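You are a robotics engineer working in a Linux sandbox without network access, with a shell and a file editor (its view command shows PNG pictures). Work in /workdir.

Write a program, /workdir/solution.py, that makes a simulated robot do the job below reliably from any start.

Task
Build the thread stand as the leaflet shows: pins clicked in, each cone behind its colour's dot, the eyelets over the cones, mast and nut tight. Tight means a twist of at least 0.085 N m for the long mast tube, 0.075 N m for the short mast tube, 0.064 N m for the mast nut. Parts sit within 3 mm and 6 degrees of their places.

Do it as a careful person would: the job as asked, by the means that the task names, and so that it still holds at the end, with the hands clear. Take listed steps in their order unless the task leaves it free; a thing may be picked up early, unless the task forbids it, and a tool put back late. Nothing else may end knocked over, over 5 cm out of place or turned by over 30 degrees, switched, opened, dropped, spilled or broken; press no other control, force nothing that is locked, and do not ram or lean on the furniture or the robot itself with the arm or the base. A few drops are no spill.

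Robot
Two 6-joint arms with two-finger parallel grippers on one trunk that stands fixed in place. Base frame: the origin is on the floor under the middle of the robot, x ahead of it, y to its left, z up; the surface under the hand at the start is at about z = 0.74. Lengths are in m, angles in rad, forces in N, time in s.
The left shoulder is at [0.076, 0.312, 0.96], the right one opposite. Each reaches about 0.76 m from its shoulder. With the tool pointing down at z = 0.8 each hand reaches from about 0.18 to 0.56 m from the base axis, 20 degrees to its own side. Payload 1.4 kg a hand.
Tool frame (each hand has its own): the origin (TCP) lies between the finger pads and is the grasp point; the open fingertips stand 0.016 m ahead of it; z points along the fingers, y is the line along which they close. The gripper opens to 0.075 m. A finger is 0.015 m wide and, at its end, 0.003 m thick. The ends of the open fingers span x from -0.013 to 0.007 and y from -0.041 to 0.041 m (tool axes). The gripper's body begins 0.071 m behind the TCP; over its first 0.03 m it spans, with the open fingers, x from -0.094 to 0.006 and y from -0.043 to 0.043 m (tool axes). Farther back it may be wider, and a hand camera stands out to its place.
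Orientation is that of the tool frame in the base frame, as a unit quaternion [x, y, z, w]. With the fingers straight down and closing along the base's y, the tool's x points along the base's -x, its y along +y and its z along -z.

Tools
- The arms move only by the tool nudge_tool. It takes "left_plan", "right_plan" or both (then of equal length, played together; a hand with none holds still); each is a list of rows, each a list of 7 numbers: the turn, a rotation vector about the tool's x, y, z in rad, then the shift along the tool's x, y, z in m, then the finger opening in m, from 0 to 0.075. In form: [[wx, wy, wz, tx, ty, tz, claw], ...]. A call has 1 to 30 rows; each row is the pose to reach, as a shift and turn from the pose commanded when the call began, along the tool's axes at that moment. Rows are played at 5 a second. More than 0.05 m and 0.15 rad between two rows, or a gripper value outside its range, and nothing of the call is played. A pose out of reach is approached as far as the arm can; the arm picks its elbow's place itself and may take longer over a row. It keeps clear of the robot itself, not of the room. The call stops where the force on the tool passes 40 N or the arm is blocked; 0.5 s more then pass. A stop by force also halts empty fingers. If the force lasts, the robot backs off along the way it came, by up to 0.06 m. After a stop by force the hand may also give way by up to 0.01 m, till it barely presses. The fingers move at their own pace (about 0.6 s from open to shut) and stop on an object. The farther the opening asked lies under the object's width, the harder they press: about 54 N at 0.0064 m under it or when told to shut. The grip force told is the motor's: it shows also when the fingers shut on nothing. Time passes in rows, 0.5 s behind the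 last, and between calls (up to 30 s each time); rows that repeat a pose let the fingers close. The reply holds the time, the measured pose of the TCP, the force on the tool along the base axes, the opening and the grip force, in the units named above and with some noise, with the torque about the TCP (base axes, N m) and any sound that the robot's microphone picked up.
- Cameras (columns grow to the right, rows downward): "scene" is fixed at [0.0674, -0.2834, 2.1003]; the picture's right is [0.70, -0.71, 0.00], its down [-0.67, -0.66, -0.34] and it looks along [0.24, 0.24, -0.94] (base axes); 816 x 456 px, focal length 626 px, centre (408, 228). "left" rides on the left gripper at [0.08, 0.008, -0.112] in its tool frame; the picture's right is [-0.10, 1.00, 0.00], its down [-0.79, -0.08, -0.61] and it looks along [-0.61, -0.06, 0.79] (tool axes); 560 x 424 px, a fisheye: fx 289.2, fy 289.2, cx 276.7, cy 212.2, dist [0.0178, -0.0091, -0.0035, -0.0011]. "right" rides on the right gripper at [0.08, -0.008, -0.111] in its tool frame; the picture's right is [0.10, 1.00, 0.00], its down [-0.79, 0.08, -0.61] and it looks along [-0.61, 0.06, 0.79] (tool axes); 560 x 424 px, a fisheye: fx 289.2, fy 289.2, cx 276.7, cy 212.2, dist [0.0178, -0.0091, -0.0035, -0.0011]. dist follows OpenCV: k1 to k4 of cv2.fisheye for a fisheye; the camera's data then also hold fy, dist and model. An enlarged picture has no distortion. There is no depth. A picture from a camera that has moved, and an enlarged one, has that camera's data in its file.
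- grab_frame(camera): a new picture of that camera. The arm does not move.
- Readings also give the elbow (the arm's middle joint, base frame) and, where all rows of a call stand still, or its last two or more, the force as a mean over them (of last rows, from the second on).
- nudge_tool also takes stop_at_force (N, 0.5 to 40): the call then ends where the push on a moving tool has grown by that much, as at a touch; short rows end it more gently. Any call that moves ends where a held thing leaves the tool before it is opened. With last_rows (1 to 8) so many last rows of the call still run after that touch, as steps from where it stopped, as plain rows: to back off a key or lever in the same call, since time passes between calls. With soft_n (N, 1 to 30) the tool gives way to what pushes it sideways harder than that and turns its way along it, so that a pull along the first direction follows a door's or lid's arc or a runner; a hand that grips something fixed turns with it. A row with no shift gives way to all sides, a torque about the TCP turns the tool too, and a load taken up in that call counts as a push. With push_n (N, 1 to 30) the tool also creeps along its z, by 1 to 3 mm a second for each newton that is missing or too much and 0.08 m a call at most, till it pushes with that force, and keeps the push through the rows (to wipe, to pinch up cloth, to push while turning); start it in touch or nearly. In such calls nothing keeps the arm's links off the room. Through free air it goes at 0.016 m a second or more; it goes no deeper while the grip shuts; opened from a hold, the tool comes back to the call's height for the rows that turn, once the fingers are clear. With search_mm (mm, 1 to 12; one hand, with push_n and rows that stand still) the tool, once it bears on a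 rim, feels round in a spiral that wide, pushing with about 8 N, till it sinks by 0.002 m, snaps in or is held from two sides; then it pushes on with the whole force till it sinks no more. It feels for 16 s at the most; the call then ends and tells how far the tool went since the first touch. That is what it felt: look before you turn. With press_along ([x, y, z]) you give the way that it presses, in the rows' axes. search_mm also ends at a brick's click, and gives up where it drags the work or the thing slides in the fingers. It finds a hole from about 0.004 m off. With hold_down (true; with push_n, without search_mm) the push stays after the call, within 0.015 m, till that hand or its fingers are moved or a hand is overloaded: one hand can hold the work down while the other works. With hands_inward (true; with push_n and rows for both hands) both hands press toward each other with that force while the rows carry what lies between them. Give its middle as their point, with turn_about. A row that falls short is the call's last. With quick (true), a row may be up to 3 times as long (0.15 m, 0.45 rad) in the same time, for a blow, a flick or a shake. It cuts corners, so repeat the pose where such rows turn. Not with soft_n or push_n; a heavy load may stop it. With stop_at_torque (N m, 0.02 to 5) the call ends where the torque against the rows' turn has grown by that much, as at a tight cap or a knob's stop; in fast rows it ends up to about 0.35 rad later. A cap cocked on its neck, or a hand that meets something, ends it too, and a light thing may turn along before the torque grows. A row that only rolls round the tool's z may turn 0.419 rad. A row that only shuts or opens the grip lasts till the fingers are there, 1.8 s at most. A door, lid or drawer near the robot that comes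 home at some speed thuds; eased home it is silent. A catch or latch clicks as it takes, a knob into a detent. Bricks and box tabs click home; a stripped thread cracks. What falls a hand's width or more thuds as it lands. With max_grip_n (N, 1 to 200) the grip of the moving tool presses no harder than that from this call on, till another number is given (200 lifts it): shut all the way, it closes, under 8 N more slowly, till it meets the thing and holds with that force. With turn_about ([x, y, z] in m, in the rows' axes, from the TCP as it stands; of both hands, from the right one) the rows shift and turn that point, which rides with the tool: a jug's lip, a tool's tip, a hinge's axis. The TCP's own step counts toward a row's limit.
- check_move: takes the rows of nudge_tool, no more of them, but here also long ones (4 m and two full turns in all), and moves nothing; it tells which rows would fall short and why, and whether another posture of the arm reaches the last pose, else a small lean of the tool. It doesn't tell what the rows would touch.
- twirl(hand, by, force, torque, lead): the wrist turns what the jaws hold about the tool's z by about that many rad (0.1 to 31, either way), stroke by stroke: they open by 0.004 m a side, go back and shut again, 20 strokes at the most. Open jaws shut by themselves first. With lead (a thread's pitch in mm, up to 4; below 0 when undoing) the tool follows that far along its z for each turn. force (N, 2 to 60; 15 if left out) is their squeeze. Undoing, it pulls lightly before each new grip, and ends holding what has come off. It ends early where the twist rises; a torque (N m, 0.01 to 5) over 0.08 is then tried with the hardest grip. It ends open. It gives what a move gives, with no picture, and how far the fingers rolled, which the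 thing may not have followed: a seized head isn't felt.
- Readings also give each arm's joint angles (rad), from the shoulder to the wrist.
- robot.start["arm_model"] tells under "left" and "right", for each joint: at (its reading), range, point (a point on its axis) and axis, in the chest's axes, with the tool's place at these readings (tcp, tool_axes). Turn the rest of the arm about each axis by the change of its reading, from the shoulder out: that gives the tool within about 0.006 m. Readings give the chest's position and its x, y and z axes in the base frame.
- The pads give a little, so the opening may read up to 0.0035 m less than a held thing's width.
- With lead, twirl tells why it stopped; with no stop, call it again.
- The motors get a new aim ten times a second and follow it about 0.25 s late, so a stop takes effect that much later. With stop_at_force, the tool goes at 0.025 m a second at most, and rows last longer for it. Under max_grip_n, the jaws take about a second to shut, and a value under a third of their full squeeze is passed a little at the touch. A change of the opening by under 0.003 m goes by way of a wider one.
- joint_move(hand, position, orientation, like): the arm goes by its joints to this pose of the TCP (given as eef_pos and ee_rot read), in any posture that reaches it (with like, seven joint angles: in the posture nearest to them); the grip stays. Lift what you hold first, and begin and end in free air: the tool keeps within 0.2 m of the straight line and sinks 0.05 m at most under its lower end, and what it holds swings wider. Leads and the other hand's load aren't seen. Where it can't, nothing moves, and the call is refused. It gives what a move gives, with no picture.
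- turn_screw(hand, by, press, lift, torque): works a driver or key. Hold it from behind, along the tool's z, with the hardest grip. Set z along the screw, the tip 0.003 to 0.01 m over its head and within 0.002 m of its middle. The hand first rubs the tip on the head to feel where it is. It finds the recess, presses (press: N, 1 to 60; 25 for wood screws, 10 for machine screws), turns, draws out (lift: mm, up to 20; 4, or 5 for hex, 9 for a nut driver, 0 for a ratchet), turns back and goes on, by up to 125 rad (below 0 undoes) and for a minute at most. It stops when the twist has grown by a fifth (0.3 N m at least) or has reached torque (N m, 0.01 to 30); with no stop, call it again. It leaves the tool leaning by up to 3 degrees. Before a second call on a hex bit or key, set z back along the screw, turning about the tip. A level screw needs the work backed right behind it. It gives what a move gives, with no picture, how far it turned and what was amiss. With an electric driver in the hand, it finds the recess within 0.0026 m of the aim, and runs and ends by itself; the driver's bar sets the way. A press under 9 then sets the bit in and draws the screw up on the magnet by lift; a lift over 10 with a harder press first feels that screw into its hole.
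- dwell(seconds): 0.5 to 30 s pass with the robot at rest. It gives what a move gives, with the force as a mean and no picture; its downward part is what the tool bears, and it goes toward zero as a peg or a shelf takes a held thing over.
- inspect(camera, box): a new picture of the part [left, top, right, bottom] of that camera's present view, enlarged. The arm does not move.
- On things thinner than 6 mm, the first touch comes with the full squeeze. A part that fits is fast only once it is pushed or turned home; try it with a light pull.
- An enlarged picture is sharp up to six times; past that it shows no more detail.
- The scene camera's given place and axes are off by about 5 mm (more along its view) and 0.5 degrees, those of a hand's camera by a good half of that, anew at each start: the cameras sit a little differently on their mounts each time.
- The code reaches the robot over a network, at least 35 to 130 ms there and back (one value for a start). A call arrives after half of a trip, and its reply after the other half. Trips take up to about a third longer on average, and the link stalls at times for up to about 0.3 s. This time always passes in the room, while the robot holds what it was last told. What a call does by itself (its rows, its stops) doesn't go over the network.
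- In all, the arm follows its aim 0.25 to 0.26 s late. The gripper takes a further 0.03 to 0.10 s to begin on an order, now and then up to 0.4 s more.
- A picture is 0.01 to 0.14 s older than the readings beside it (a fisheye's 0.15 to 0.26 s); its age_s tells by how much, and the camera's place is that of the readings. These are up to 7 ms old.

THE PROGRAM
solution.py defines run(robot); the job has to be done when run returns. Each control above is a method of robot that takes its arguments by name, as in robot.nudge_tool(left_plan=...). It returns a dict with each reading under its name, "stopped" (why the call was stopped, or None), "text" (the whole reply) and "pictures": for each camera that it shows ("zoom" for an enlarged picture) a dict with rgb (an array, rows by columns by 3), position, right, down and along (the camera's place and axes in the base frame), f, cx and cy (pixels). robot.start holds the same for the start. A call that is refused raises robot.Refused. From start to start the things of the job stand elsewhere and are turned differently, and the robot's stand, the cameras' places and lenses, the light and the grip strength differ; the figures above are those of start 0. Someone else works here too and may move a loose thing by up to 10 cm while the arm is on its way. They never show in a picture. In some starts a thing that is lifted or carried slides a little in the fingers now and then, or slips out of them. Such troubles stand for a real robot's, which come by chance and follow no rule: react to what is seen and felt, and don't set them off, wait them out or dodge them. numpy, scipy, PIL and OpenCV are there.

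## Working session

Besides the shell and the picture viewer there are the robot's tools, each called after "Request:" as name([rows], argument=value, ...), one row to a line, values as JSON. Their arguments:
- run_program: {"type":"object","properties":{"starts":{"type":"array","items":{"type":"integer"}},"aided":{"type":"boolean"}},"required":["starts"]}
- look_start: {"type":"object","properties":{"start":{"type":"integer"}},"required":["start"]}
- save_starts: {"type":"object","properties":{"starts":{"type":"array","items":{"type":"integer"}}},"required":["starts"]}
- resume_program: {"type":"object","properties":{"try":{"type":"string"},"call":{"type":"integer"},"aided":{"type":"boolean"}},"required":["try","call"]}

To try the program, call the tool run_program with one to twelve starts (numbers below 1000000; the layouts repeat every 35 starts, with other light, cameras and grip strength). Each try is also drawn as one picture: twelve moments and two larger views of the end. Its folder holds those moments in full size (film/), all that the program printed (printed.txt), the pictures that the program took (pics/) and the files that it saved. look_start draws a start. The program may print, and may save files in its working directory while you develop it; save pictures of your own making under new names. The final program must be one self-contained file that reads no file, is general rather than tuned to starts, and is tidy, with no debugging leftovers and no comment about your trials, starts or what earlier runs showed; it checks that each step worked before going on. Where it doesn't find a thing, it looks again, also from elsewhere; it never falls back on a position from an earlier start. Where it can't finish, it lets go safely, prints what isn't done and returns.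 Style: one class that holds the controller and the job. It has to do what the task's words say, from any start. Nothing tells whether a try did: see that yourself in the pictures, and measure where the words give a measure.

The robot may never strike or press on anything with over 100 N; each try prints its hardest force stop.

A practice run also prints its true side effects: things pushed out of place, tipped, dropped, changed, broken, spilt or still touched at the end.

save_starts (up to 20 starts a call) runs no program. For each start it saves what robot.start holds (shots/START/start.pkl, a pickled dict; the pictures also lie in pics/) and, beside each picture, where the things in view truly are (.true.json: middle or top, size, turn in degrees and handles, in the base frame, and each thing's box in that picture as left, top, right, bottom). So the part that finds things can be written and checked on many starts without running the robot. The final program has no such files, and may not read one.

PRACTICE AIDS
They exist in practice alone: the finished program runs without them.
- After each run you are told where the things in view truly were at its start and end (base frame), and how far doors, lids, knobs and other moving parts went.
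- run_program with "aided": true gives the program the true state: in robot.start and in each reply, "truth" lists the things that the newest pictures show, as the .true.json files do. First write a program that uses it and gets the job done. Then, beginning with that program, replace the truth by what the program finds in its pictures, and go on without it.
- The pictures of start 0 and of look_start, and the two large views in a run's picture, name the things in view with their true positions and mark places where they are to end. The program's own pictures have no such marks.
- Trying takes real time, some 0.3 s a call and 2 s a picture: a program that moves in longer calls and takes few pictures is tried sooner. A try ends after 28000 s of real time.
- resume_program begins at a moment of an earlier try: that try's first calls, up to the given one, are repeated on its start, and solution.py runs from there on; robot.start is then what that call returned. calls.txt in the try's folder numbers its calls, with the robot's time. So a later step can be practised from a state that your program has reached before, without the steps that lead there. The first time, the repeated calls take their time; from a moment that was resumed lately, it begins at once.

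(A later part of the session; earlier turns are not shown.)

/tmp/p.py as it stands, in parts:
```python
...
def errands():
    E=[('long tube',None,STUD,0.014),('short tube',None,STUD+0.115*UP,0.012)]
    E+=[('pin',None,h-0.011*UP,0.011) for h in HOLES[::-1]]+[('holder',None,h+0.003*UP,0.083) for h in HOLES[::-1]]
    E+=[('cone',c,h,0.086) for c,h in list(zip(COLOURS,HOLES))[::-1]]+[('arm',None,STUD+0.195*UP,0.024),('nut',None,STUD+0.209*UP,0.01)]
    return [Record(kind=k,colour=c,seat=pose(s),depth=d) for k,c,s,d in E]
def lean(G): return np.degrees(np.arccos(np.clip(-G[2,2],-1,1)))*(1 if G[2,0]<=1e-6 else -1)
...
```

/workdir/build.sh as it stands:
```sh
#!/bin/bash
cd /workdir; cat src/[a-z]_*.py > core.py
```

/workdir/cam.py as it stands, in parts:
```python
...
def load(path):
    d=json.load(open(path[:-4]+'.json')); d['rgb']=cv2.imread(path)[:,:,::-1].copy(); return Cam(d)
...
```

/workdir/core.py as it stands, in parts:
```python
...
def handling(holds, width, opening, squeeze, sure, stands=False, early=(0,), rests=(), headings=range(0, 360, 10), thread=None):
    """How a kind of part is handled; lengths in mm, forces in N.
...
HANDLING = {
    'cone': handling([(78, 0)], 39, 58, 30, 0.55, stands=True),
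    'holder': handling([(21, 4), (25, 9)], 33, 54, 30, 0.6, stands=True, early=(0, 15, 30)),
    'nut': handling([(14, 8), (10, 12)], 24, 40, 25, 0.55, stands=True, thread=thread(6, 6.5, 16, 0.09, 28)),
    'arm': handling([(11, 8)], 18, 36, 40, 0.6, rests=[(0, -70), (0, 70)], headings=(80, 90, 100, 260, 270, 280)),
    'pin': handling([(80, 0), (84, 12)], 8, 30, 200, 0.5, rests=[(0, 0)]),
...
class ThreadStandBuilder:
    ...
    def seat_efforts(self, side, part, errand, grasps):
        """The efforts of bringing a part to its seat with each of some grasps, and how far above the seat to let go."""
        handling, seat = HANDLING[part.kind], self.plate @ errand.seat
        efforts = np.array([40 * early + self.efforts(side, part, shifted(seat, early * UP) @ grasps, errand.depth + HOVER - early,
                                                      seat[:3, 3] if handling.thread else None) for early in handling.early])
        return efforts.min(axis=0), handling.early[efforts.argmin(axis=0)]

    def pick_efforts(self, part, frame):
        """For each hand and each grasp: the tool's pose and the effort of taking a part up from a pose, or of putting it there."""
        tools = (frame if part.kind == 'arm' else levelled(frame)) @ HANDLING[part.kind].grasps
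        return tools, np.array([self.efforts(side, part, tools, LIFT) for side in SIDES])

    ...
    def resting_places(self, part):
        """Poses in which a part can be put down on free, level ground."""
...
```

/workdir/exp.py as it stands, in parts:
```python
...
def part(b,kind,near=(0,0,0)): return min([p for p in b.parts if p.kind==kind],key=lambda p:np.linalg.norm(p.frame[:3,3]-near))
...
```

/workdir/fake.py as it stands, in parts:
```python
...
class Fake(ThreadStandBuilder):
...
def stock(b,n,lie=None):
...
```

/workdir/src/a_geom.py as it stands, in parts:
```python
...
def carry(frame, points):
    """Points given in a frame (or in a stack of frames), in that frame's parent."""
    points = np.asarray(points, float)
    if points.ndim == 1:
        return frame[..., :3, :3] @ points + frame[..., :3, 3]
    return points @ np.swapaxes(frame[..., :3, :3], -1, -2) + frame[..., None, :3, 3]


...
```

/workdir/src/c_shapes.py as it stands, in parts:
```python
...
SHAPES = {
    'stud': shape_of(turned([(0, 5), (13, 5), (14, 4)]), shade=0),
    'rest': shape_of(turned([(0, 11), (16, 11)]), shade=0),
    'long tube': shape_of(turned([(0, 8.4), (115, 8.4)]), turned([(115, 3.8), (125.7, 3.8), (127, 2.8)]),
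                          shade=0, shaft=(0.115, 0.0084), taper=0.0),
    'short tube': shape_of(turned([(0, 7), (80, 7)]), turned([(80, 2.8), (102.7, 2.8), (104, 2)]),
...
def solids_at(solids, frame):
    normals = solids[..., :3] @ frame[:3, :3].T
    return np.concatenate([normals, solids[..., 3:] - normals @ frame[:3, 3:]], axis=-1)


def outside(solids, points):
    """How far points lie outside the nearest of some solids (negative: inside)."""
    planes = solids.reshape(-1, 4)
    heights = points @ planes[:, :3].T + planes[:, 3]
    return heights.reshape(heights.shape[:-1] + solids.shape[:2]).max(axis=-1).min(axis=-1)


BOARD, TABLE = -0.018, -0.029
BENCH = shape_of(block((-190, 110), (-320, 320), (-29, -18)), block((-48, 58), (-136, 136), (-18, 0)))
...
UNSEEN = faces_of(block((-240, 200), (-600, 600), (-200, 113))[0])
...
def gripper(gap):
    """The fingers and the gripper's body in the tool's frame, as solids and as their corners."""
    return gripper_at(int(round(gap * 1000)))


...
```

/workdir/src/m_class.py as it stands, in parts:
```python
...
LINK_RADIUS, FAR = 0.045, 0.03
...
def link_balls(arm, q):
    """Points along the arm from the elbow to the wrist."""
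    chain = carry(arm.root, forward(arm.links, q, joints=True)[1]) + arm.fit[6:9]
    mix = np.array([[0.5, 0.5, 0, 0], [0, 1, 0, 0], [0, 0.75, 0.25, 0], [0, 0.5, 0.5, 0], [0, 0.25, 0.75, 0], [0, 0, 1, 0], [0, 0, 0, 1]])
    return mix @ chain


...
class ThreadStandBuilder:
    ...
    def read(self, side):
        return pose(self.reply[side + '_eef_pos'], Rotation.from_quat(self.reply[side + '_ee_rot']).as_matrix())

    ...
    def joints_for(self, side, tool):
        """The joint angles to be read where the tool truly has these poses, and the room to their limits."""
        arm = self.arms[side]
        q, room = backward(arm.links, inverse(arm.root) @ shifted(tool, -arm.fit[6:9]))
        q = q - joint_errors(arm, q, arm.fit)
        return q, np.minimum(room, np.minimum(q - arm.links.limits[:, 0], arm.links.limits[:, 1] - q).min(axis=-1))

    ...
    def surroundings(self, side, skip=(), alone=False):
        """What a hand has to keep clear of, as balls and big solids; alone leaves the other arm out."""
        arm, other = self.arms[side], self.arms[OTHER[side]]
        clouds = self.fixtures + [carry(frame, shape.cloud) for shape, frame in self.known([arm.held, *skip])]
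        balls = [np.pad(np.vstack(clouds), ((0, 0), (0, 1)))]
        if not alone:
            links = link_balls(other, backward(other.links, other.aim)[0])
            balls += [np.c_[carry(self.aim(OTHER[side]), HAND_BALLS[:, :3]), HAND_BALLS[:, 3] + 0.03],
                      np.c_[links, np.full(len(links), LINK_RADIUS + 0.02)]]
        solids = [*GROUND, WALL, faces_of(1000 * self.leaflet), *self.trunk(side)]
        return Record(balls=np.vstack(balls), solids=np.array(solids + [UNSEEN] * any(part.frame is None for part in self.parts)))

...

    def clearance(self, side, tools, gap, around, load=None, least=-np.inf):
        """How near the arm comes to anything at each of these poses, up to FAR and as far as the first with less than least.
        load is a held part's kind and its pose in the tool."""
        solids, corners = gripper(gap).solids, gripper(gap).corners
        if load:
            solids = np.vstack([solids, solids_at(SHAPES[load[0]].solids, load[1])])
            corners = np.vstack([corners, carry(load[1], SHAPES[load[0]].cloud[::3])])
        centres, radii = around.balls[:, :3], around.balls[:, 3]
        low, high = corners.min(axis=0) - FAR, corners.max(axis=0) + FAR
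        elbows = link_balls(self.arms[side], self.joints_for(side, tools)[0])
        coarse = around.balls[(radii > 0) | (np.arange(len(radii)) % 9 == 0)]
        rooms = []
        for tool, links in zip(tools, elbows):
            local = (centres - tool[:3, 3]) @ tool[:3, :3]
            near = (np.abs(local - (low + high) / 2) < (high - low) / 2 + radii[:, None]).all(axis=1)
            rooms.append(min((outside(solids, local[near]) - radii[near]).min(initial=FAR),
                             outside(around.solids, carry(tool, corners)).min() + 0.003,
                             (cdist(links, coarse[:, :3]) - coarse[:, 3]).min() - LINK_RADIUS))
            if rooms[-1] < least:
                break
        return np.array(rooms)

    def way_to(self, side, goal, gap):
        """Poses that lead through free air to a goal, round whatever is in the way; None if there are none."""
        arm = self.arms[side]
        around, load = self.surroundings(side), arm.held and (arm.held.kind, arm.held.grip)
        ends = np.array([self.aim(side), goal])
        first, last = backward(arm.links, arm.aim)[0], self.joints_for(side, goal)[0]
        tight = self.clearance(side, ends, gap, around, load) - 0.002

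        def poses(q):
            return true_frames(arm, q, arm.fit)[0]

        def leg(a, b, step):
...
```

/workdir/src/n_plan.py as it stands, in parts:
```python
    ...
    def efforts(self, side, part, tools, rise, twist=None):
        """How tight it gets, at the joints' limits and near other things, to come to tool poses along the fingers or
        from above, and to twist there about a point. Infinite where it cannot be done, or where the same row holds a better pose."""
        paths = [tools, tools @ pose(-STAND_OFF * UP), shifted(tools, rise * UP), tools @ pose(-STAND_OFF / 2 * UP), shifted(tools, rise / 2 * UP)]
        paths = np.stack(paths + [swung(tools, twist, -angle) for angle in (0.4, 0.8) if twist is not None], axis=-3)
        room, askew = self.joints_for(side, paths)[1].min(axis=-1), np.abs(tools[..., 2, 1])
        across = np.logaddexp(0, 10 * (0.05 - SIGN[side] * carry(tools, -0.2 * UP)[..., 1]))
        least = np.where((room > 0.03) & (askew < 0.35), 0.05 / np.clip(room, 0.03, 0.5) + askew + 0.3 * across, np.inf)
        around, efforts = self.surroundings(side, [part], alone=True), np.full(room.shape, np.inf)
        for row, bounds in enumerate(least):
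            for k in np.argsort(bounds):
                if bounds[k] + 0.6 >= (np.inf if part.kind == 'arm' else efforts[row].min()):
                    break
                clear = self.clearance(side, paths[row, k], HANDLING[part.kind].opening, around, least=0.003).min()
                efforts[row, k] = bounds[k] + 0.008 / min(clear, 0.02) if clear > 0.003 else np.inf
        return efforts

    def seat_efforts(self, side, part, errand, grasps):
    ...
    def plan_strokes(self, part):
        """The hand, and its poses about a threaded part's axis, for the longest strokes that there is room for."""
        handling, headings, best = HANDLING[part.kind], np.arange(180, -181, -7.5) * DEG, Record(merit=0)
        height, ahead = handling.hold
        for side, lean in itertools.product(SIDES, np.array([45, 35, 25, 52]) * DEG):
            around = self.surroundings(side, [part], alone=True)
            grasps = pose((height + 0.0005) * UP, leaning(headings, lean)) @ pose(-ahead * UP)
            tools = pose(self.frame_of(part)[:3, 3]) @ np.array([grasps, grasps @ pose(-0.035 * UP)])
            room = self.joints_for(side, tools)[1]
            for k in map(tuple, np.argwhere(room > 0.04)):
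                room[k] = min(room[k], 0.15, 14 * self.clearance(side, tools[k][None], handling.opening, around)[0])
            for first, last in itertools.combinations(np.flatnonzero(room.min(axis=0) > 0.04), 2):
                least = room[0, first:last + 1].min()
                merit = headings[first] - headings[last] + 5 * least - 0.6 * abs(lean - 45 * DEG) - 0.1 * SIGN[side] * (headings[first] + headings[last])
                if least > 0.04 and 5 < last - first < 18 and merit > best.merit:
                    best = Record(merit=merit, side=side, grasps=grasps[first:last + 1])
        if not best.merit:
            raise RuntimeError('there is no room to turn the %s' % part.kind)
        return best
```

```bash
cd /workdir && python - <<'E'
s=open('/workdir/src/c_shapes.py').read()
old=s[s.index("def outside("):s.index("BOARD, TABLE =")]
new='''def outside(solids, points):
    """How far points lie outside the nearest of some solids (negative: inside)."""
    heights = solids[..., :3] @ points.reshape(-1, 3).T + solids[..., 3:]
    return heights.max(axis=1).min(axis=0).reshape(points.shape[:-1])


'''
s=s.replace(old,new)
open('/workdir/src/c_shapes.py','w').write(s)
s=open('/workdir/src/m_class.py').read()
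old=s[s.index("    def clearance("):s.index("    def way_to(")]
new='''    def clearance(self, side, tools, gap, around, load=None, q=None):
        """How near the arm comes to anything at each of these poses, up to FAR; load is a held part."""
        solids, corners = gripper(gap).solids, gripper(gap).corners
        if load:
            solids = np.vstack([solids, solids_at(SHAPES[load.kind].solids, load.grip)])
            corners = np.vstack([corners, carry(load.grip, SHAPES[load.kind].cloud[::3])])
        low, high = corners.min(axis=0)[:, None] - FAR, corners.max(axis=0)[:, None] + FAR
        links = link_balls(self.arms[side], self.joints_for(side, tools)[0])
        rooms = np.minimum(outside(around.solids, carry(tools, corners)).min(axis=1) + 0.003,
                           (cdist(links.reshape(-1, 3), around.few[:, :3]) - around.few[:, 3]).reshape(len(tools), -1).min(axis=1) - LINK_RADIUS)
        for k in np.flatnonzero(rooms > -0.002):
            local = tools[k, :3, :3].T @ (around.centres - tools[k, :3, 3:])
            near = np.maximum(low - local, local - high).max(axis=0) < around.radii
            rooms[k] = min(rooms[k], (outside(solids, local[:, near].T) - around.radii[near]).min(initial=FAR))
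        return np.minimum(rooms, FAR)

'''.replace(", q=None","")
s=s.replace(old,new)
s=s.replace("        return Record(balls=np.vstack(balls), solids=np.array(solids + [UNSEEN] * any(part.frame is None for part in self.parts)))",
"""        solids += [UNSEEN] * any(part.frame is None for part in self.parts)
        return Record(centres=np.vstack(balls)[:, :3].T.copy(), radii=np.vstack(balls)[:, 3], few=np.vstack([balls[0][::19], *balls[1:]]),
                      solids=np.array(solids))""")
s=s.replace("around, load = self.surroundings(side), arm.held and (arm.held.kind, arm.held.grip)","around, load = self.surroundings(side), arm.held")
open('/workdir/src/m_class.py','w').write(s)
s=open('/workdir/src/n_plan.py').read()
old=s[s.index("        for row, bounds in enumerate(least):"):s.index("        return efforts\n")]
new='''        rows, gap = np.arange(len(least)), HANDLING[part.kind].opening
        for best in np.argsort(least, axis=1).T:
            worth = least[rows, best] + 0.6 < (np.inf if part.kind == 'arm' else efforts.min(axis=1))
            row, column, clear = rows[worth], best[worth], np.full(worth.sum(), 0.02)
            for step in range(paths.shape[2]):
                if (clear > 0.003).any():
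                    live = clear > 0.003
                    clear[live] = np.minimum(clear[live], self.clearance(side, paths[row[live], column[live], step], gap, around))
            efforts[row, column] = np.where(clear > 0.003, least[row, column] + 0.008 / clear.clip(0.003), np.inf)
'''
s=s.replace(old,new)
old=s[s.index("            for k in map(tuple, np.argwhere(room > 0.04)):"):s.index("            for first, last in")]
new='''            room = np.minimum(room.clip(max=0.15), 14 * self.clearance(side, tools.reshape(-1, 4, 4), handling.opening, around).reshape(2, -1))
'''
s=s.replace(old,new)
open('/workdir/src/n_plan.py','w').write(s)
E
./build.sh; export OMP_NUM_THREADS=1; (python /tmp/p.py $(seq 0 2 34) > /tmp/q0.txt 2>&1 & python /tmp/p.py $(seq 1 2 33) > /tmp/q1.txt 2>&1; wait); sort -n /tmp/q0.txt /tmp/q1.txt | sed -E 's#(lo|sh|pi|co):[lr][0-9]+/[01]\.[0-9]##g; s/ +/ /g'
```

```text
0 [505. -80.] 25s [r45 128] [r52 120] ho:r30/2.8 ho:l52/2.7 ho:l52/2.5 ho:l38/2.1 ar:r52/2.2 nu:l52/3.8[r52 112]
1 [505. -30.] 26s [r52 128] [r52 112] ho:r38/2.1 ho:l52/2.8 ho:l52/3.2 ho:l-25/2.9 ar:FAIL nu:l52/3.4[r52 105]
2 [ 505. -130.] 20s [r45 128] [r45 128] ho:r38/2.3 ho:r52/3.4 ho:l52/2.7 ho:l45/2.5 ar:r52/2.2 nu:r52/3.9[r52 120]
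3 [505. -80.] 20s [r45 128] [r52 120] ho:r38/2.5 ho:l52/2.7 ho:l52/3.2 ho:l45/2.7 ar:r52/2.2 nu:l52/3.8[r52 112]
4 [405. -30.] 21s [l45 128] [l45 128] ho:l30/2.5 ho:l52/2.8 ho:l45/3.2 ho:l-25/3.5 ar:r45/1.9 nu:l45/2.6[r45 128]
5 [405. 20.] 19s [l45 128] [l45 128] ho:l30/2.4 ho:l52/2.8 ho:r52/3.3 ho:l-25/3.0 ar:r45/1.9 nu:l45/2.7[l52 128]
6 [455. 20.] 28s [l45 128] [l45 128] ho:l30/2.5 ho:l52/2.8 ho:l52/2.8 ho:l75/5.2 ar:l45/1.9 nu:l45/2.9[l52 120]
7 [405. 20.] 26s [l45 128] [l45 128] ho:r38/2.2 ho:l45/2.9 ho:l45/3.1 ho:l67/3.5 ar:r45/1.9 nu:l45/2.7[l52 128]
8 [405. -30.] 29s [l45 128] [l45 128] ho:l30/2.4 ho:l52/2.7 ho:r45/3.5 ho:l-25/3.7 co:r38/2.4 ar:r45/1.9 nu:l45/2.6[r45 128]
9 [505. 70.] 26s [l45 128] [l52 120] ho:l30/2.5 ho:l52/2.7 ho:l45/3.1 ho:l45/2.4 ar:l52/2.2 nu:l52/3.2[l52 112]
10 [405. 70.] 23s [l45 128] [l45 128] ho:l30/2.5 ho:l52/2.6 ho:l52/2.6 ho:l-25/3.4 ar:l45/1.9 nu:l45/2.7[l45 128]
11 [405. -30.] 26s [l45 128] [l45 128] ho:r38/2.5 ho:l52/2.9 ho:l45/2.8 ho:l-25/2.9 ar:r45/1.9 nu:l45/2.7[r45 128]
12 [455. -30.] 21s [l45 128] [r45 128] ho:r38/2.8 ho:l52/2.6 ho:l52/2.5 ho:l45/1.6 ar:r45/1.9 nu:l52/3.1[r52 120]
13 [405. 20.] 21s [l45 128] [l45 128] ho:r38/2.4 ho:l52/2.6 ho:l52/2.7 ho:l-25/2.9 ar:r45/1.9 nu:l45/2.7[l52 128]
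14 [505. -30.] 19s [r52 128] [r52 112] ho:l45/3.3 ho:l52/2.8 ho:l52/2.8 ho:l45/2.7 ar:FAIL nu:l52/3.4[r52 105]
15 [505. -80.] 18s [r45 128] [r52 120] ho:r30/2.7 ho:l52/2.7 ho:l45/3.2 ho:l45/2.4 ar:r52/2.2 nu:l52/3.8[r52 112]
16 [405. 20.] 18s [l45 128] [l45 128] ho:l30/2.5 ho:l52/2.8 ho:l-25/4.7 ho:l-25/3.0 ar:r45/1.9 nu:l45/2.7[l52 128]
17 [455. 20.] 21s [l45 128] [l45 128] ho:r38/2.3 ho:l52/2.6 ho:l52/2.6 ho:FAIL ar:l45/1.9 nu:l45/2.9[l52 120]
18 [455. -30.] 16s [l45 128] [r45 128] ho:r38/2.6 ho:l52/2.7 ho:l52/2.6 ho:l45/2.7 ar:r45/1.9 nu:l52/3.1[r52 120]
19 [505. -80.] 15s [r45 128] [r52 120] ho:r38/2.4 ho:l52/2.8 ho:l52/2.8 ho:l45/2.4 ar:r52/2.2 nu:l52/3.8[r52 112]
20 [505. 20.] 14s [l45 120] [l52 105] ho:r38/2.9 ho:l52/2.6 ho:l52/2.7 ho:l45/1.7 ar:FAIL nu:l52/3.2[l52 98]
21 [405. 20.] 17s [l45 128] [l45 128] ho:l30/2.6 ho:l45/3.0 ho:r52/3.2 ho:l-25/3.5 ar:r45/1.9 nu:l45/2.7[l52 128]
22 [355. -30.] 29s [l45 128] [l45 128] ho:l30/2.5 ho:l45/2.9 ho:l45/2.8 ho:FAIL co:r0/2.8 ar:l45/1.9 nu:l45/2.5[r45 128]
23 [405. 20.] 21s [l45 128] [l45 128] ho:r38/2.4 ho:l52/2.6 ho:l52/2.8 ho:l45/1.8 ar:r45/1.9 nu:l45/2.7[l52 128]
24 [455. -30.] 28s [l45 128] [r45 128] ho:l38/3.0 ho:l45/2.9 ho:r52/3.8 ho:l-25/3.1 ar:r45/1.9 nu:l52/3.1[r52 120]
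25 [505. -80.] 24s [r45 128] [r52 120] ho:r38/3.0 ho:l52/2.7 ho:l52/2.6 ho:l45/1.9 ar:r52/2.2 nu:l52/3.8[r52 112]
26 [455. -80.] 27s [r45 128] [r45 128] ho:r38/2.4 ho:l52/2.6 ho:l52/2.5 ho:l-25/2.9 ar:r45/1.9 nu:l52/3.2[r52 128]
27 [455. 70.] 27s [l45 128] [l45 128] ho:l30/2.5 ho:l52/2.8 ho:l45/3.6 ho:l-25/2.8 ar:l45/1.9 nu:l38/2.9[l52 128]
28 [405. -30.] 29s [l45 128] [l45 128] ho:l30/2.4 ho:l52/2.7 ho:l52/2.7 ho:l45/1.6 ar:r45/1.9 nu:l45/2.7[r45 128]
29 [455. -30.] 24s [l45 128] [r45 128] ho:r38/2.8 ho:l52/3.0 ho:l52/3.3 ho:l-25/2.9 ar:r45/1.9 nu:l52/3.0[r52 120]
30 [405. 20.] 31s [l45 128] [l45 128] ho:r38/2.3 ho:l52/2.6 ho:l52/2.7 ho:l38/2.0 ar:r45/1.9 nu:l45/2.7[l52 128]
31 [405. 70.] 28s [l45 128] [l45 128] ho:r38/2.3 ho:l45/2.9 ho:l45/2.8 ho:l-25/2.9 ar:l45/1.9 nu:l45/2.7[l45 128]
32 [ 405. -130.] 29s [r45 128] [r45 128] ho:r38/2.6 ho:l52/2.7 ho:l52/2.7 ho:l45/1.7 ar:r45/1.9 nu:l52/3.0[r45 128]
33 [455. 70.] 26s [l45 128] [l45 128] ho:l30/2.5 ho:l52/2.6 ho:l0/3.7 ho:l-25/2.9 ar:l45/1.9 nu:l38/2.9[l52 128]
34 [505. 20.] 20s [l45 120] [l52 105] ho:r38/2.9 ho:l52/2.8 ho:l52/2.7 ho:l45/1.7 ar:FAIL nu:l52/3.2[l52 105]
```

```bash
cd /workdir && cat > /tmp/d.py <<'E'
import sys; sys.path.insert(0,'/tmp')
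from p import *
def prep(n,upto,lie=0):
    b=Fake(n); stock(b,n,lie*DEG); E=errands()
    for e in E[:upto]:
        ps=[p for p in b.parts[1:] if p.kind==e.kind and p.colour==e.colour and p.seat is None]
        ps.sort(key=lambda p:(p.frame[2,2]<0.5, p.frame[0,3]<-0.16)); ps[0].seat=e.seat
    e=E[upto]; return b,e,[p for p in b.parts[1:] if p.kind==e.kind and p.colour==e.colour and p.seat is None]
def show(b,e,p):
    H=HANDLING[p.kind]; se=np.array([b.seat_efforts(s,p,e,H.grasps)[0] for s in SIDES]); pe=b.pick_efforts(p,p.frame)[1]
    print('   lean ',' '.join('%4.0f'%lean(g[0]) for g in H.grasps))
    for k,s in enumerate(SIDES):
        print(s[0],'pick  ',' '.join('%4.1f'%x for x in pe[k].min(axis=1))); print(s[0],'seat  ',' '.join('%4.1f'%x for x in se[k].min(axis=1)))
if __name__=='__main__':
  for n,u in ((34,14),(17,9),(22,9)):
    b,e,ps=prep(n,u); print(n,mm(ps[0].frame[:3,3]),ps[0].frame[:3,2]); show(b,e,ps[0])
    print([ (mm(f[:2,3]).tolist(),round(f[2,2],1)) for f in b.resting_places(ps[0])][:9])
E
python /tmp/d.py | sed 's/ inf/   -/g'
```

```text
34 [-97.   0. -10.] [0. 0. 1.]
   lean   -60  -45  -25    0   15   30   38   45   52   60   67   75   90  120
l pick      -    -  2.0  1.0  0.9  0.9  0.9  0.9  0.9    -    -    -    -    -
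l seat    1.4    -    -    -    -    -    -    -    -  0.9  0.9  0.9  1.4    -
r pick      -    -  2.2  1.0  0.9  0.9  0.9  0.9  0.9    -    -    -    -    -
r seat      -    -    -    -    -    -    -    -    -  1.0  0.9  0.9  1.1    -
[]
17 [-100.9  348.   -10. ] [ 0.9929  0.     -0.1191]
   lean   -60  -45  -25    0   15   30   38   45   52   60   67   75   90  120  -60  -45  -25    0   15   30   38   45   52   60   67   75   90  120
l pick      -    -    -    -    -    -    -    -    -    -    -    -    -    -    -    -    -    -    -    -    -    -    -    -    -    -    -    -
l seat    2.6  1.5  0.8  1.6  1.4  1.2  0.9  0.7  0.7  0.8  1.5  2.6    -    -  2.3  1.3  0.8  1.3  1.2  0.7  0.6  0.6  0.6  0.6  1.2  2.0    -    -
r pick      -    -    -    -    -    -    -    -    -    -    -    -    -    -    -    -    -    -    -    -    -    -    -    -    -    -    -    -
r seat      -  3.5  2.3    -    -  1.8  1.9  2.1  1.5  2.2  2.3  3.4    -    -  4.0  2.8  2.4    -    -  1.3  1.8  1.7  1.3  1.8  2.0  2.8    -    -
[([-110.0, 190.0], np.float64(1.0)), ([-65.0, 250.0], np.float64(1.0)), ([-110.0, -395.0], np.float64(1.0)), ([-35.0, -395.0], np.float64(1.0)), ([-110.0, 400.0], np.float64(1.0)), ([-35.0, 400.0], np.float64(1.0)), ([25.0, -440.0], np.float64(1.0)), ([-126.8, 190.0], np.float64(-0.1)), ([-81.8, 250.0], np.float64(-0.1))]
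22 [-171.   322.5  -19.7] [0.    0.5   0.866]
   lean   -60  -45  -25    0   15   30   38   45   52   60   67   75   90  120  -60  -45  -25    0   15   30   38   45   52   60   67   75   90  120
l pick      -    -    -    -    -    -    -    -    -    -    -    -    -    -    -    -    -    -    -    -    -    -    -    -    -    -    -    -
l seat    2.6  1.4  0.8  1.5  1.4  1.2  0.9  0.7  0.7  0.8  1.6  2.7    -    -  2.2  1.2  0.8  1.3  1.2  0.7  0.6  0.6  0.6  0.6  1.3  2.1    -    -
r pick      -    -    -    -    -    -    -    -    -    -    -    -    -    -    -    -    -    -    -    -    -    -    -    -    -    -    -    -
r seat      -  2.3  1.5  2.0  1.7  1.6  1.9  1.7  2.8    -    -    -    -    -  3.7  1.8  1.3  1.9  1.5  1.0  1.5  1.7  2.7    -    -    -    -    -
[([-110.0, 190.0], np.float64(1.0)), ([-65.0, 250.0], np.float64(1.0)), ([-110.0, -395.0], np.float64(1.0)), ([-35.0, -395.0], np.float64(1.0)), ([-110.0, 400.0], np.float64(1.0)), ([-35.0, 400.0], np.float64(1.0)), ([25.0, -440.0], np.float64(1.0)), ([-126.8, 190.0], np.float64(-0.1)), ([-81.8, 250.0], np.float64(-0.1))]
```

```bash
cd /workdir && ls && wc -l src/*.py && cat build.sh && cat src/a_geom.py src/b_marks.py
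```

```text
__pycache__
an.py
build.sh
cam.py
core.py
dev.py
exp.py
fake.py
k1.py
kin.py
marks.py
mont.py
old_m_class.py
pics
runs
shots
solution.py
src
start0
tab.py
tile.py
v1.py
v2.py
  210 src/a_geom.py
  110 src/b_marks.py
  261 src/c_shapes.py
  232 src/d_finding.py
   48 src/e_kit.py
  481 src/m_class.py
   91 src/n_plan.py
 1433 total
#!/bin/bash
cd /workdir; cat src/[a-z]_*.py > core.py
"""Builds the thread stand with two soft arms and their hand cameras.

Everything is worked out in the frame of the stand's base plate: the origin is the middle of
the row of holes, on the plate's top; x points away from the dots and z up.
"""
import functools
import itertools
from types import SimpleNamespace as Record

import cv2
import numpy as np
from scipy.optimize import least_squares
from scipy.ndimage import gaussian_filter1d
from scipy.spatial import ConvexHull
from scipy.spatial.distance import cdist
from scipy.spatial.transform import Rotation

SIDES = ('left', 'right')
OTHER = {'left': 'right', 'right': 'left'}
SIGN = {'left': 1, 'right': -1}
UP = np.array([0.0, 0.0, 1.0])
DEG = np.pi / 180
OPEN = 0.075


# ---------------------------------------------------------------- poses

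def unit(v):
    v = np.asarray(v, float)
    return v / (np.linalg.norm(v, axis=-1, keepdims=True) + 1e-12)


def spin(vector):
    return Rotation.from_rotvec(vector).as_matrix()


def spin_of(matrix):
    return Rotation.from_matrix(matrix).as_rotvec()


def about(axis, angle):
    """Rotation matrices about coordinate axis 0, 1 or 2, for any array of angles."""
    angle = np.asarray(angle, float)
    i, j = (axis + 1) % 3, (axis + 2) % 3
    out = np.zeros(angle.shape + (3, 3))
    out[..., axis, axis] = 1
    out[..., i, i] = out[..., j, j] = np.cos(angle)
    out[..., j, i] = np.sin(angle)
    out[..., i, j] = -out[..., j, i]
    return out


def pose(place=(0, 0, 0), turn=np.eye(3)):
    place, turn = np.asarray(place, float), np.asarray(turn, float)
    out = np.zeros(np.broadcast_shapes(place.shape[:-1], turn.shape[:-2]) + (4, 4))
    out[..., :3, :3], out[..., :3, 3], out[..., 3, 3] = turn, place, 1
    return out


def inverse(frame):
    turn = np.swapaxes(frame[..., :3, :3], -1, -2)
    return pose(-(turn @ frame[..., :3, 3:])[..., 0], turn)


def carry(frame, points):
    """Points given in a frame (or in a stack of frames), in that frame's parent."""
    points = np.asarray(points, float)
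    if points.ndim == 1:
        return frame[..., :3, :3] @ points + frame[..., :3, 3]
    return points @ np.swapaxes(frame[..., :3, :3], -1, -2) + frame[..., None, :3, 3]


def shifted(frame, by):
    return pose(frame[..., :3, 3] + by, frame[..., :3, :3])


def swung(frame, centre, angle):
    """A frame turned about the vertical through a point."""
    turn = about(2, angle)
    return pose(centre - turn @ centre, turn) @ frame


def leaning(heading, lean):
    """Tool orientation: fingers down, then leaned toward a heading; they close level."""
    return about(2, heading) @ about(1, np.pi - np.asarray(lean))


def apart(a, b):
    """Distance and angle between two poses."""
    return (np.linalg.norm(a[..., :3, 3] - b[..., :3, 3], axis=-1),
            np.linalg.norm(spin_of(np.swapaxes(a[..., :3, :3], -1, -2) @ b[..., :3, :3]), axis=-1))


def between(a, b, shares):
    shares = np.asarray(shares, float)[:, None]
    turn = spin_of(b[:3, :3] @ a[:3, :3].T)
    return pose(a[:3, 3] + shares * (b[:3, 3] - a[:3, 3]), spin(shares * turn) @ a[:3, :3])


# ---------------------------------------------------------------- the arm's links

def links_of(start, side):
    """Link lengths and joint limits, from the arm model put into its zero posture."""
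    model, joints = start['arm_model'][side], [0, 1, 3, 4, 5, 6]
    at, limits, points, axes = (np.array(model[k], float)[joints] for k in ('at', 'range', 'point', 'axis'))
    zero = np.array([0, 0, 0, 0, np.pi / 2, 0])
    frame, where, ways = pose(start['chest position'], np.array(start['chest axes']).T), [], []
    for point, axis, angle in zip(points, unit(axes), zero - at):
        where.append(carry(frame, point))
        ways.append(frame[:3, :3] @ axis)
        turn = spin(axis * angle)
        frame = frame @ pose(point - turn @ point, turn)
    signs = np.sign([way[k] for way, k in zip(ways, (2, 1, 1, 1, 0, 2))])
    wrist = np.array([where[5][0], where[5][1], where[4][2]])
    flat = np.array([1, 0, 1])
    return Record(foot=np.array([*where[0][:2], where[1][2]]), shoulder=where[1][0] - where[0][0],
                  upper=(where[2] - where[1]) * flat, fore=(where[3] - where[2]) * flat,
                  neck=(wrist - where[3]) * flat, hand=carry(frame, model['tcp']) - wrist,
                  limits=np.sort((limits - zero[:, None]) * signs[:, None], axis=1))


def forward(links, q, joints=False):
    """Tool poses for joint angles; with joints, also shoulder, elbow and both wrist points."""
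    q = np.asarray(q, float)
    plane, pitch = about(2, q[..., 0]), np.cumsum(q[..., 1:4], axis=-1)
    chain = [links.foot + plane[..., 0] * links.shoulder]
    for k, link in enumerate((links.upper, links.fore, links.neck)):
        turn = plane @ about(1, pitch[..., k])
        chain.append(chain[-1] + turn @ link)
    turn = turn @ about(0, q[..., 4]) @ about(2, q[..., 5])
    tool = pose(chain[-1] + turn @ links.hand, turn)
    return (tool, np.stack(chain, axis=-2)) if joints else tool


def backward(links, tool):
    """Joint angles for tool poses, and the room left to the nearest limit (negative: out of reach)."""
    wrist = tool[..., :3, 3] - tool[..., :3, :3] @ links.hand - links.foot
    heading = np.arctan2(wrist[..., 1], wrist[..., 0])
    local = about(2, -heading) @ tool[..., :3, :3]
    pitch = np.arctan2(local[..., 0, 2], local[..., 2, 2]) % (2 * np.pi)
    wag = np.arcsin(np.clip(-local[..., 1, 2], -1, 1))
    roll = np.arctan2(local[..., 1, 0], local[..., 1, 1])
    neck = about(1, pitch) @ links.neck
    out = np.hypot(wrist[..., 0], wrist[..., 1]) - links.shoulder - neck[..., 0]
    rise = wrist[..., 2] - neck[..., 2]
    a, b, span = np.linalg.norm(links.upper), np.linalg.norm(links.fore), np.hypot(out, rise)
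    bend = np.arccos(np.clip((span ** 2 - a * a - b * b) / (2 * a * b), -1, 1))
    lift = np.arctan2(out, rise) - np.arctan2(b * np.sin(bend), a + b * np.cos(bend))
    upper, fore = (np.arctan2(link[0], link[2]) for link in (links.upper, links.fore))
    shoulder, elbow = lift - upper, bend - fore + upper
    q = np.stack([heading, shoulder, elbow, pitch - shoulder - elbow, wag, roll], axis=-1)
    room = np.minimum(q - links.limits[:, 0], links.limits[:, 1] - q).min(axis=-1)
    room = np.minimum(room, np.where(span < a + b, bend - 0.25, -0.25 + 5 * (a + b - span)))
    return q, np.minimum(room, 3 * (np.hypot(wrist[..., 0], wrist[..., 1]) - 0.1))


# ---------------------------------------------------------------- cameras

def to_pixels(view, local):
    """Pixels of points given in the camera's own axes."""
    if view.bend is None:
        return local[..., :2] / np.maximum(local[..., 2:], 1e-4) * view.f + view.centre
    off = np.hypot(local[..., 0], local[..., 1]) + 1e-12
    angle = np.minimum(np.arctan2(off, local[..., 2]), 1.45)
    return local[..., :2] * (angle * np.polyval(view.bend, angle ** 2) / off * view.f)[..., None] + view.centre


def project(view, points):
    return to_pixels(view, (np.asarray(points) - view.pose[:3, 3]) @ view.pose[:3, :3])


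def local_rays(view, pixels):
    flat = (np.asarray(pixels, float) - view.centre) / view.f
    if view.bend is None:
        return unit(np.concatenate([flat, np.ones_like(flat[..., :1])], axis=-1))
    off = angle = np.linalg.norm(flat, axis=-1, keepdims=True) + 1e-12
    for _ in range(6):
        angle = off / np.polyval(view.bend, angle ** 2)
    return np.concatenate([flat * np.sin(angle) / off, np.cos(angle)], axis=-1)


def rays(view, pixels):
    return local_rays(view, pixels) @ view.pose[:3, :3].T


def on_level(view, pixels, height):
    way = rays(view, pixels)
    return view.pose[:3, 3] + way * (height - view.pose[2, 3]) / np.minimum(way[..., 2:], -1e-3)


def in_picture(view, pixels, margin=3):
    size = np.array(view.rgb.shape[1::-1])
    inside = ((pixels > margin) & (pixels < size - 1 - margin)).all(axis=-1)
    return inside if view.bend is None else inside & (np.linalg.norm(pixels - view.centre, axis=-1) < view.f - margin)


def sample(image, pixels):
    """An image's values at a two-dimensional array of pixels."""
    pixels = np.asarray(pixels, np.float32)
    if pixels.size == 0:
        return np.zeros(pixels.shape[:2] + image.shape[2:], np.float32)
    return cv2.remap(image, pixels[..., 0], pixels[..., 1], cv2.INTER_LINEAR, borderMode=cv2.BORDER_REPLICATE)


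def view_of(picture):
    axes = np.array([picture['right'], picture['down'], picture['along']], float).T
    bend = np.r_[np.asarray(picture['dist'])[::-1], 1] if picture.get('model') == 'fisheye' else None
    return Record(rgb=np.asarray(picture['rgb'], np.float32), f=float(picture['f']), bend=bend, maps={},
                  centre=np.array([picture['cx'], picture['cy']], float) - 0.5,
                  told=pose(picture['position'], Rotation.from_matrix(axes).as_matrix()))


# ---------------------------------------------------------------- the base plate's marks

COLOURS = ('yellow', 'green', 'red', 'blue')
HOLES = np.array([[0.0, 0.065 * k, 0.0] for k in (1.5, 0.5, -0.5, -1.5)])
MARKS = np.vstack([HOLES - [0.036, 0, 0], HOLES])
MARK_KINDS = COLOURS + ('hole',) * 4
MARK_RADII = (0.006,) * 4 + (0.004,) * 4


def colour_name(share):
    """Names a spot by its red, green and blue as shares of the white around it."""
    red, green, blue = share
    if max(share) - min(share) < 0.1:
        return 'hole'
    if red > max(0.7, blue + 0.2) and green > blue + 0.15:
        return 'yellow'
    if red > max(green + 0.1, blue):
        return 'red'
    if blue > max(green, red + 0.1):
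        return 'blue'
    return 'green' if green > red else 'hole'


def spots(rgb, size):
    """Spots up to size pixels wide on plain white: middle, colour name, area and roundness."""
    pale = cv2.GaussianBlur(rgb.min(axis=2), (0, 0), 0.6)
    ground = cv2.morphologyEx(pale, cv2.MORPH_CLOSE, np.ones((size, size), np.uint8))
    count, labels, boxes, _ = cv2.connectedComponentsWithStats(((pale < 0.72 * ground) & (ground > 70)).astype(np.uint8))
    found = []
    for label, (x, y, w, h, area) in enumerate(boxes[1:count], 1):
        rim = 4 + min(w, h) // 9
        if area < max(4, 0.4 * w * h) or min(x, y, pale.shape[1] - x - w, pale.shape[0] - y - h) < rim:
            continue
        window = np.s_[y - rim:y + h + rim, x - rim:x + w + rim]
        inside, patch = labels[window] == label, rgb[window]
        away = cv2.distanceTransform((~inside).astype(np.uint8), cv2.DIST_L2, 3)
        ring = patch[(away > rim / 2 - 0.1) & (away < rim - 0.5)]
        white = np.median(ring, axis=0)
        if white.min() < max(70, 0.7 * white.max()) or np.percentile(ring.min(axis=1), 10) < 0.8 * white.min():
            continue
        dark = np.maximum(1 - (patch / white).min(axis=2), 1e-3)
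        core = inside & (dark >= np.percentile(dark[inside], 50))
        weight = np.clip((dark / np.median(dark[core]) - 0.2) / 0.6, 0, 1) * (away < rim / 2)
        grid = np.mgrid[window][::-1].reshape(2, -1)
        widths = np.linalg.eigvalsh(np.cov(grid, aweights=weight.ravel()))
        found.append(Record(at=grid @ weight.ravel() / weight.sum(), area=weight.sum(),
                            kind=colour_name(np.median(patch[core] / white, axis=0)),
                            round=np.sqrt(max(widths[0], 0) / widths[1])))
    return found


def plate_in(view, height):
    """The plate's pose in a view's frame, from the pattern of its marks alone; None if not there."""
    found = spots(view.rgb, 41)
    if len(found) < 6:
        return None
    places = on_level(view, np.array([s.at for s in found]), height)[:, :2] @ [1, 1j]
    marks, alike = MARKS[:, :2] @ [1, 1j], np.array([[s.kind == kind for s in found] for kind in MARK_KINDS])
    best, answer = 4.5, None
    for a, b in itertools.combinations(range(4), 2):
        for i, j in itertools.product(np.flatnonzero(alike[a]), np.flatnonzero(alike[b])):
            scale = (places[j] - places[i]) / (marks[b] - marks[a])
            origin = places[i] - scale * marks[a]
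            miss = (np.abs((origin + scale * marks)[:, None] - places) + ~alike).min(axis=1)
            score = np.clip(1.2 - miss / 0.012, 0, 1).sum()
            if 0.8 < abs(scale) < 1.25 and score > best:
                best, answer = score, pose([origin.real, origin.imag, height], about(2, np.angle(scale)))
    return answer


def match_marks(view):
    """Pairs marks with spots where the camera's pose may be off by several degrees."""
    found = spots(view.rgb, 41)
    if len(found) < 5:
        return [], None
    pixels = np.array([s.at for s in found])
    seen, due = rays(view, pixels), unit(MARKS - view.pose[:3, 3])
    alike = np.array([[s.kind == kind for s in found] for kind in MARK_KINDS])
    best, answer = 3.5, ([], None)
    for (a, i), (b, j) in itertools.combinations(np.argwhere(alike & (due @ seen.T > np.cos(0.15))), 2):
        if a == b or i == j:
            continue
        turn = Rotation.align_vectors(due[[a, b]], seen[[i, j]])[0]
        miss = np.linalg.norm(due[:, None] - turn.apply(seen), axis=2) + ~alike
        score = np.clip(1 - miss.min(axis=1) / 0.04, 0, 1).sum()
        if score > best and turn.magnitude() < 0.16:
            hits = np.flatnonzero(miss.min(axis=1) < 0.03)
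            best, answer = score, (list(hits), pixels[miss[hits].argmin(axis=1)])
    return answer


def measure_marks(view, wanted):
    """The pixels of those wanted marks that show whole near where they are due."""
    step, half = 0.0004, 40
    grid = np.pad((np.mgrid[:2 * half + 1, :2 * half + 1][::-1].transpose(1, 2, 0) - half) * step, ((0, 0), (0, 0), (0, 1)))
    hits, pixels = [], []
    for k in wanted:
        sight = MARKS[k] - view.pose[:3, 3]
        size = 2 * MARK_RADII[k] * view.f * -sight[2] / (sight @ sight)
        if size < 2.5 or not in_picture(view, project(view, MARKS[k] + grid[20:61:40, 20:61:40])).all():
            continue
        for spot in spots(sample(view.rgb, project(view, MARKS[k] + grid)), 51):
            off = np.r_[(spot.at - half) * step, 0]
            share = spot.area * step ** 2 / (np.pi * MARK_RADII[k] ** 2)
            if spot.kind == MARK_KINDS[k] and 0.75 < share < 1.4 and spot.round > 0.8 and np.linalg.norm(off) < 0.007:
                hits.append(k)
                pixels.append(project(view, MARKS[k] + off))
    return hits, np.array(pixels)
```

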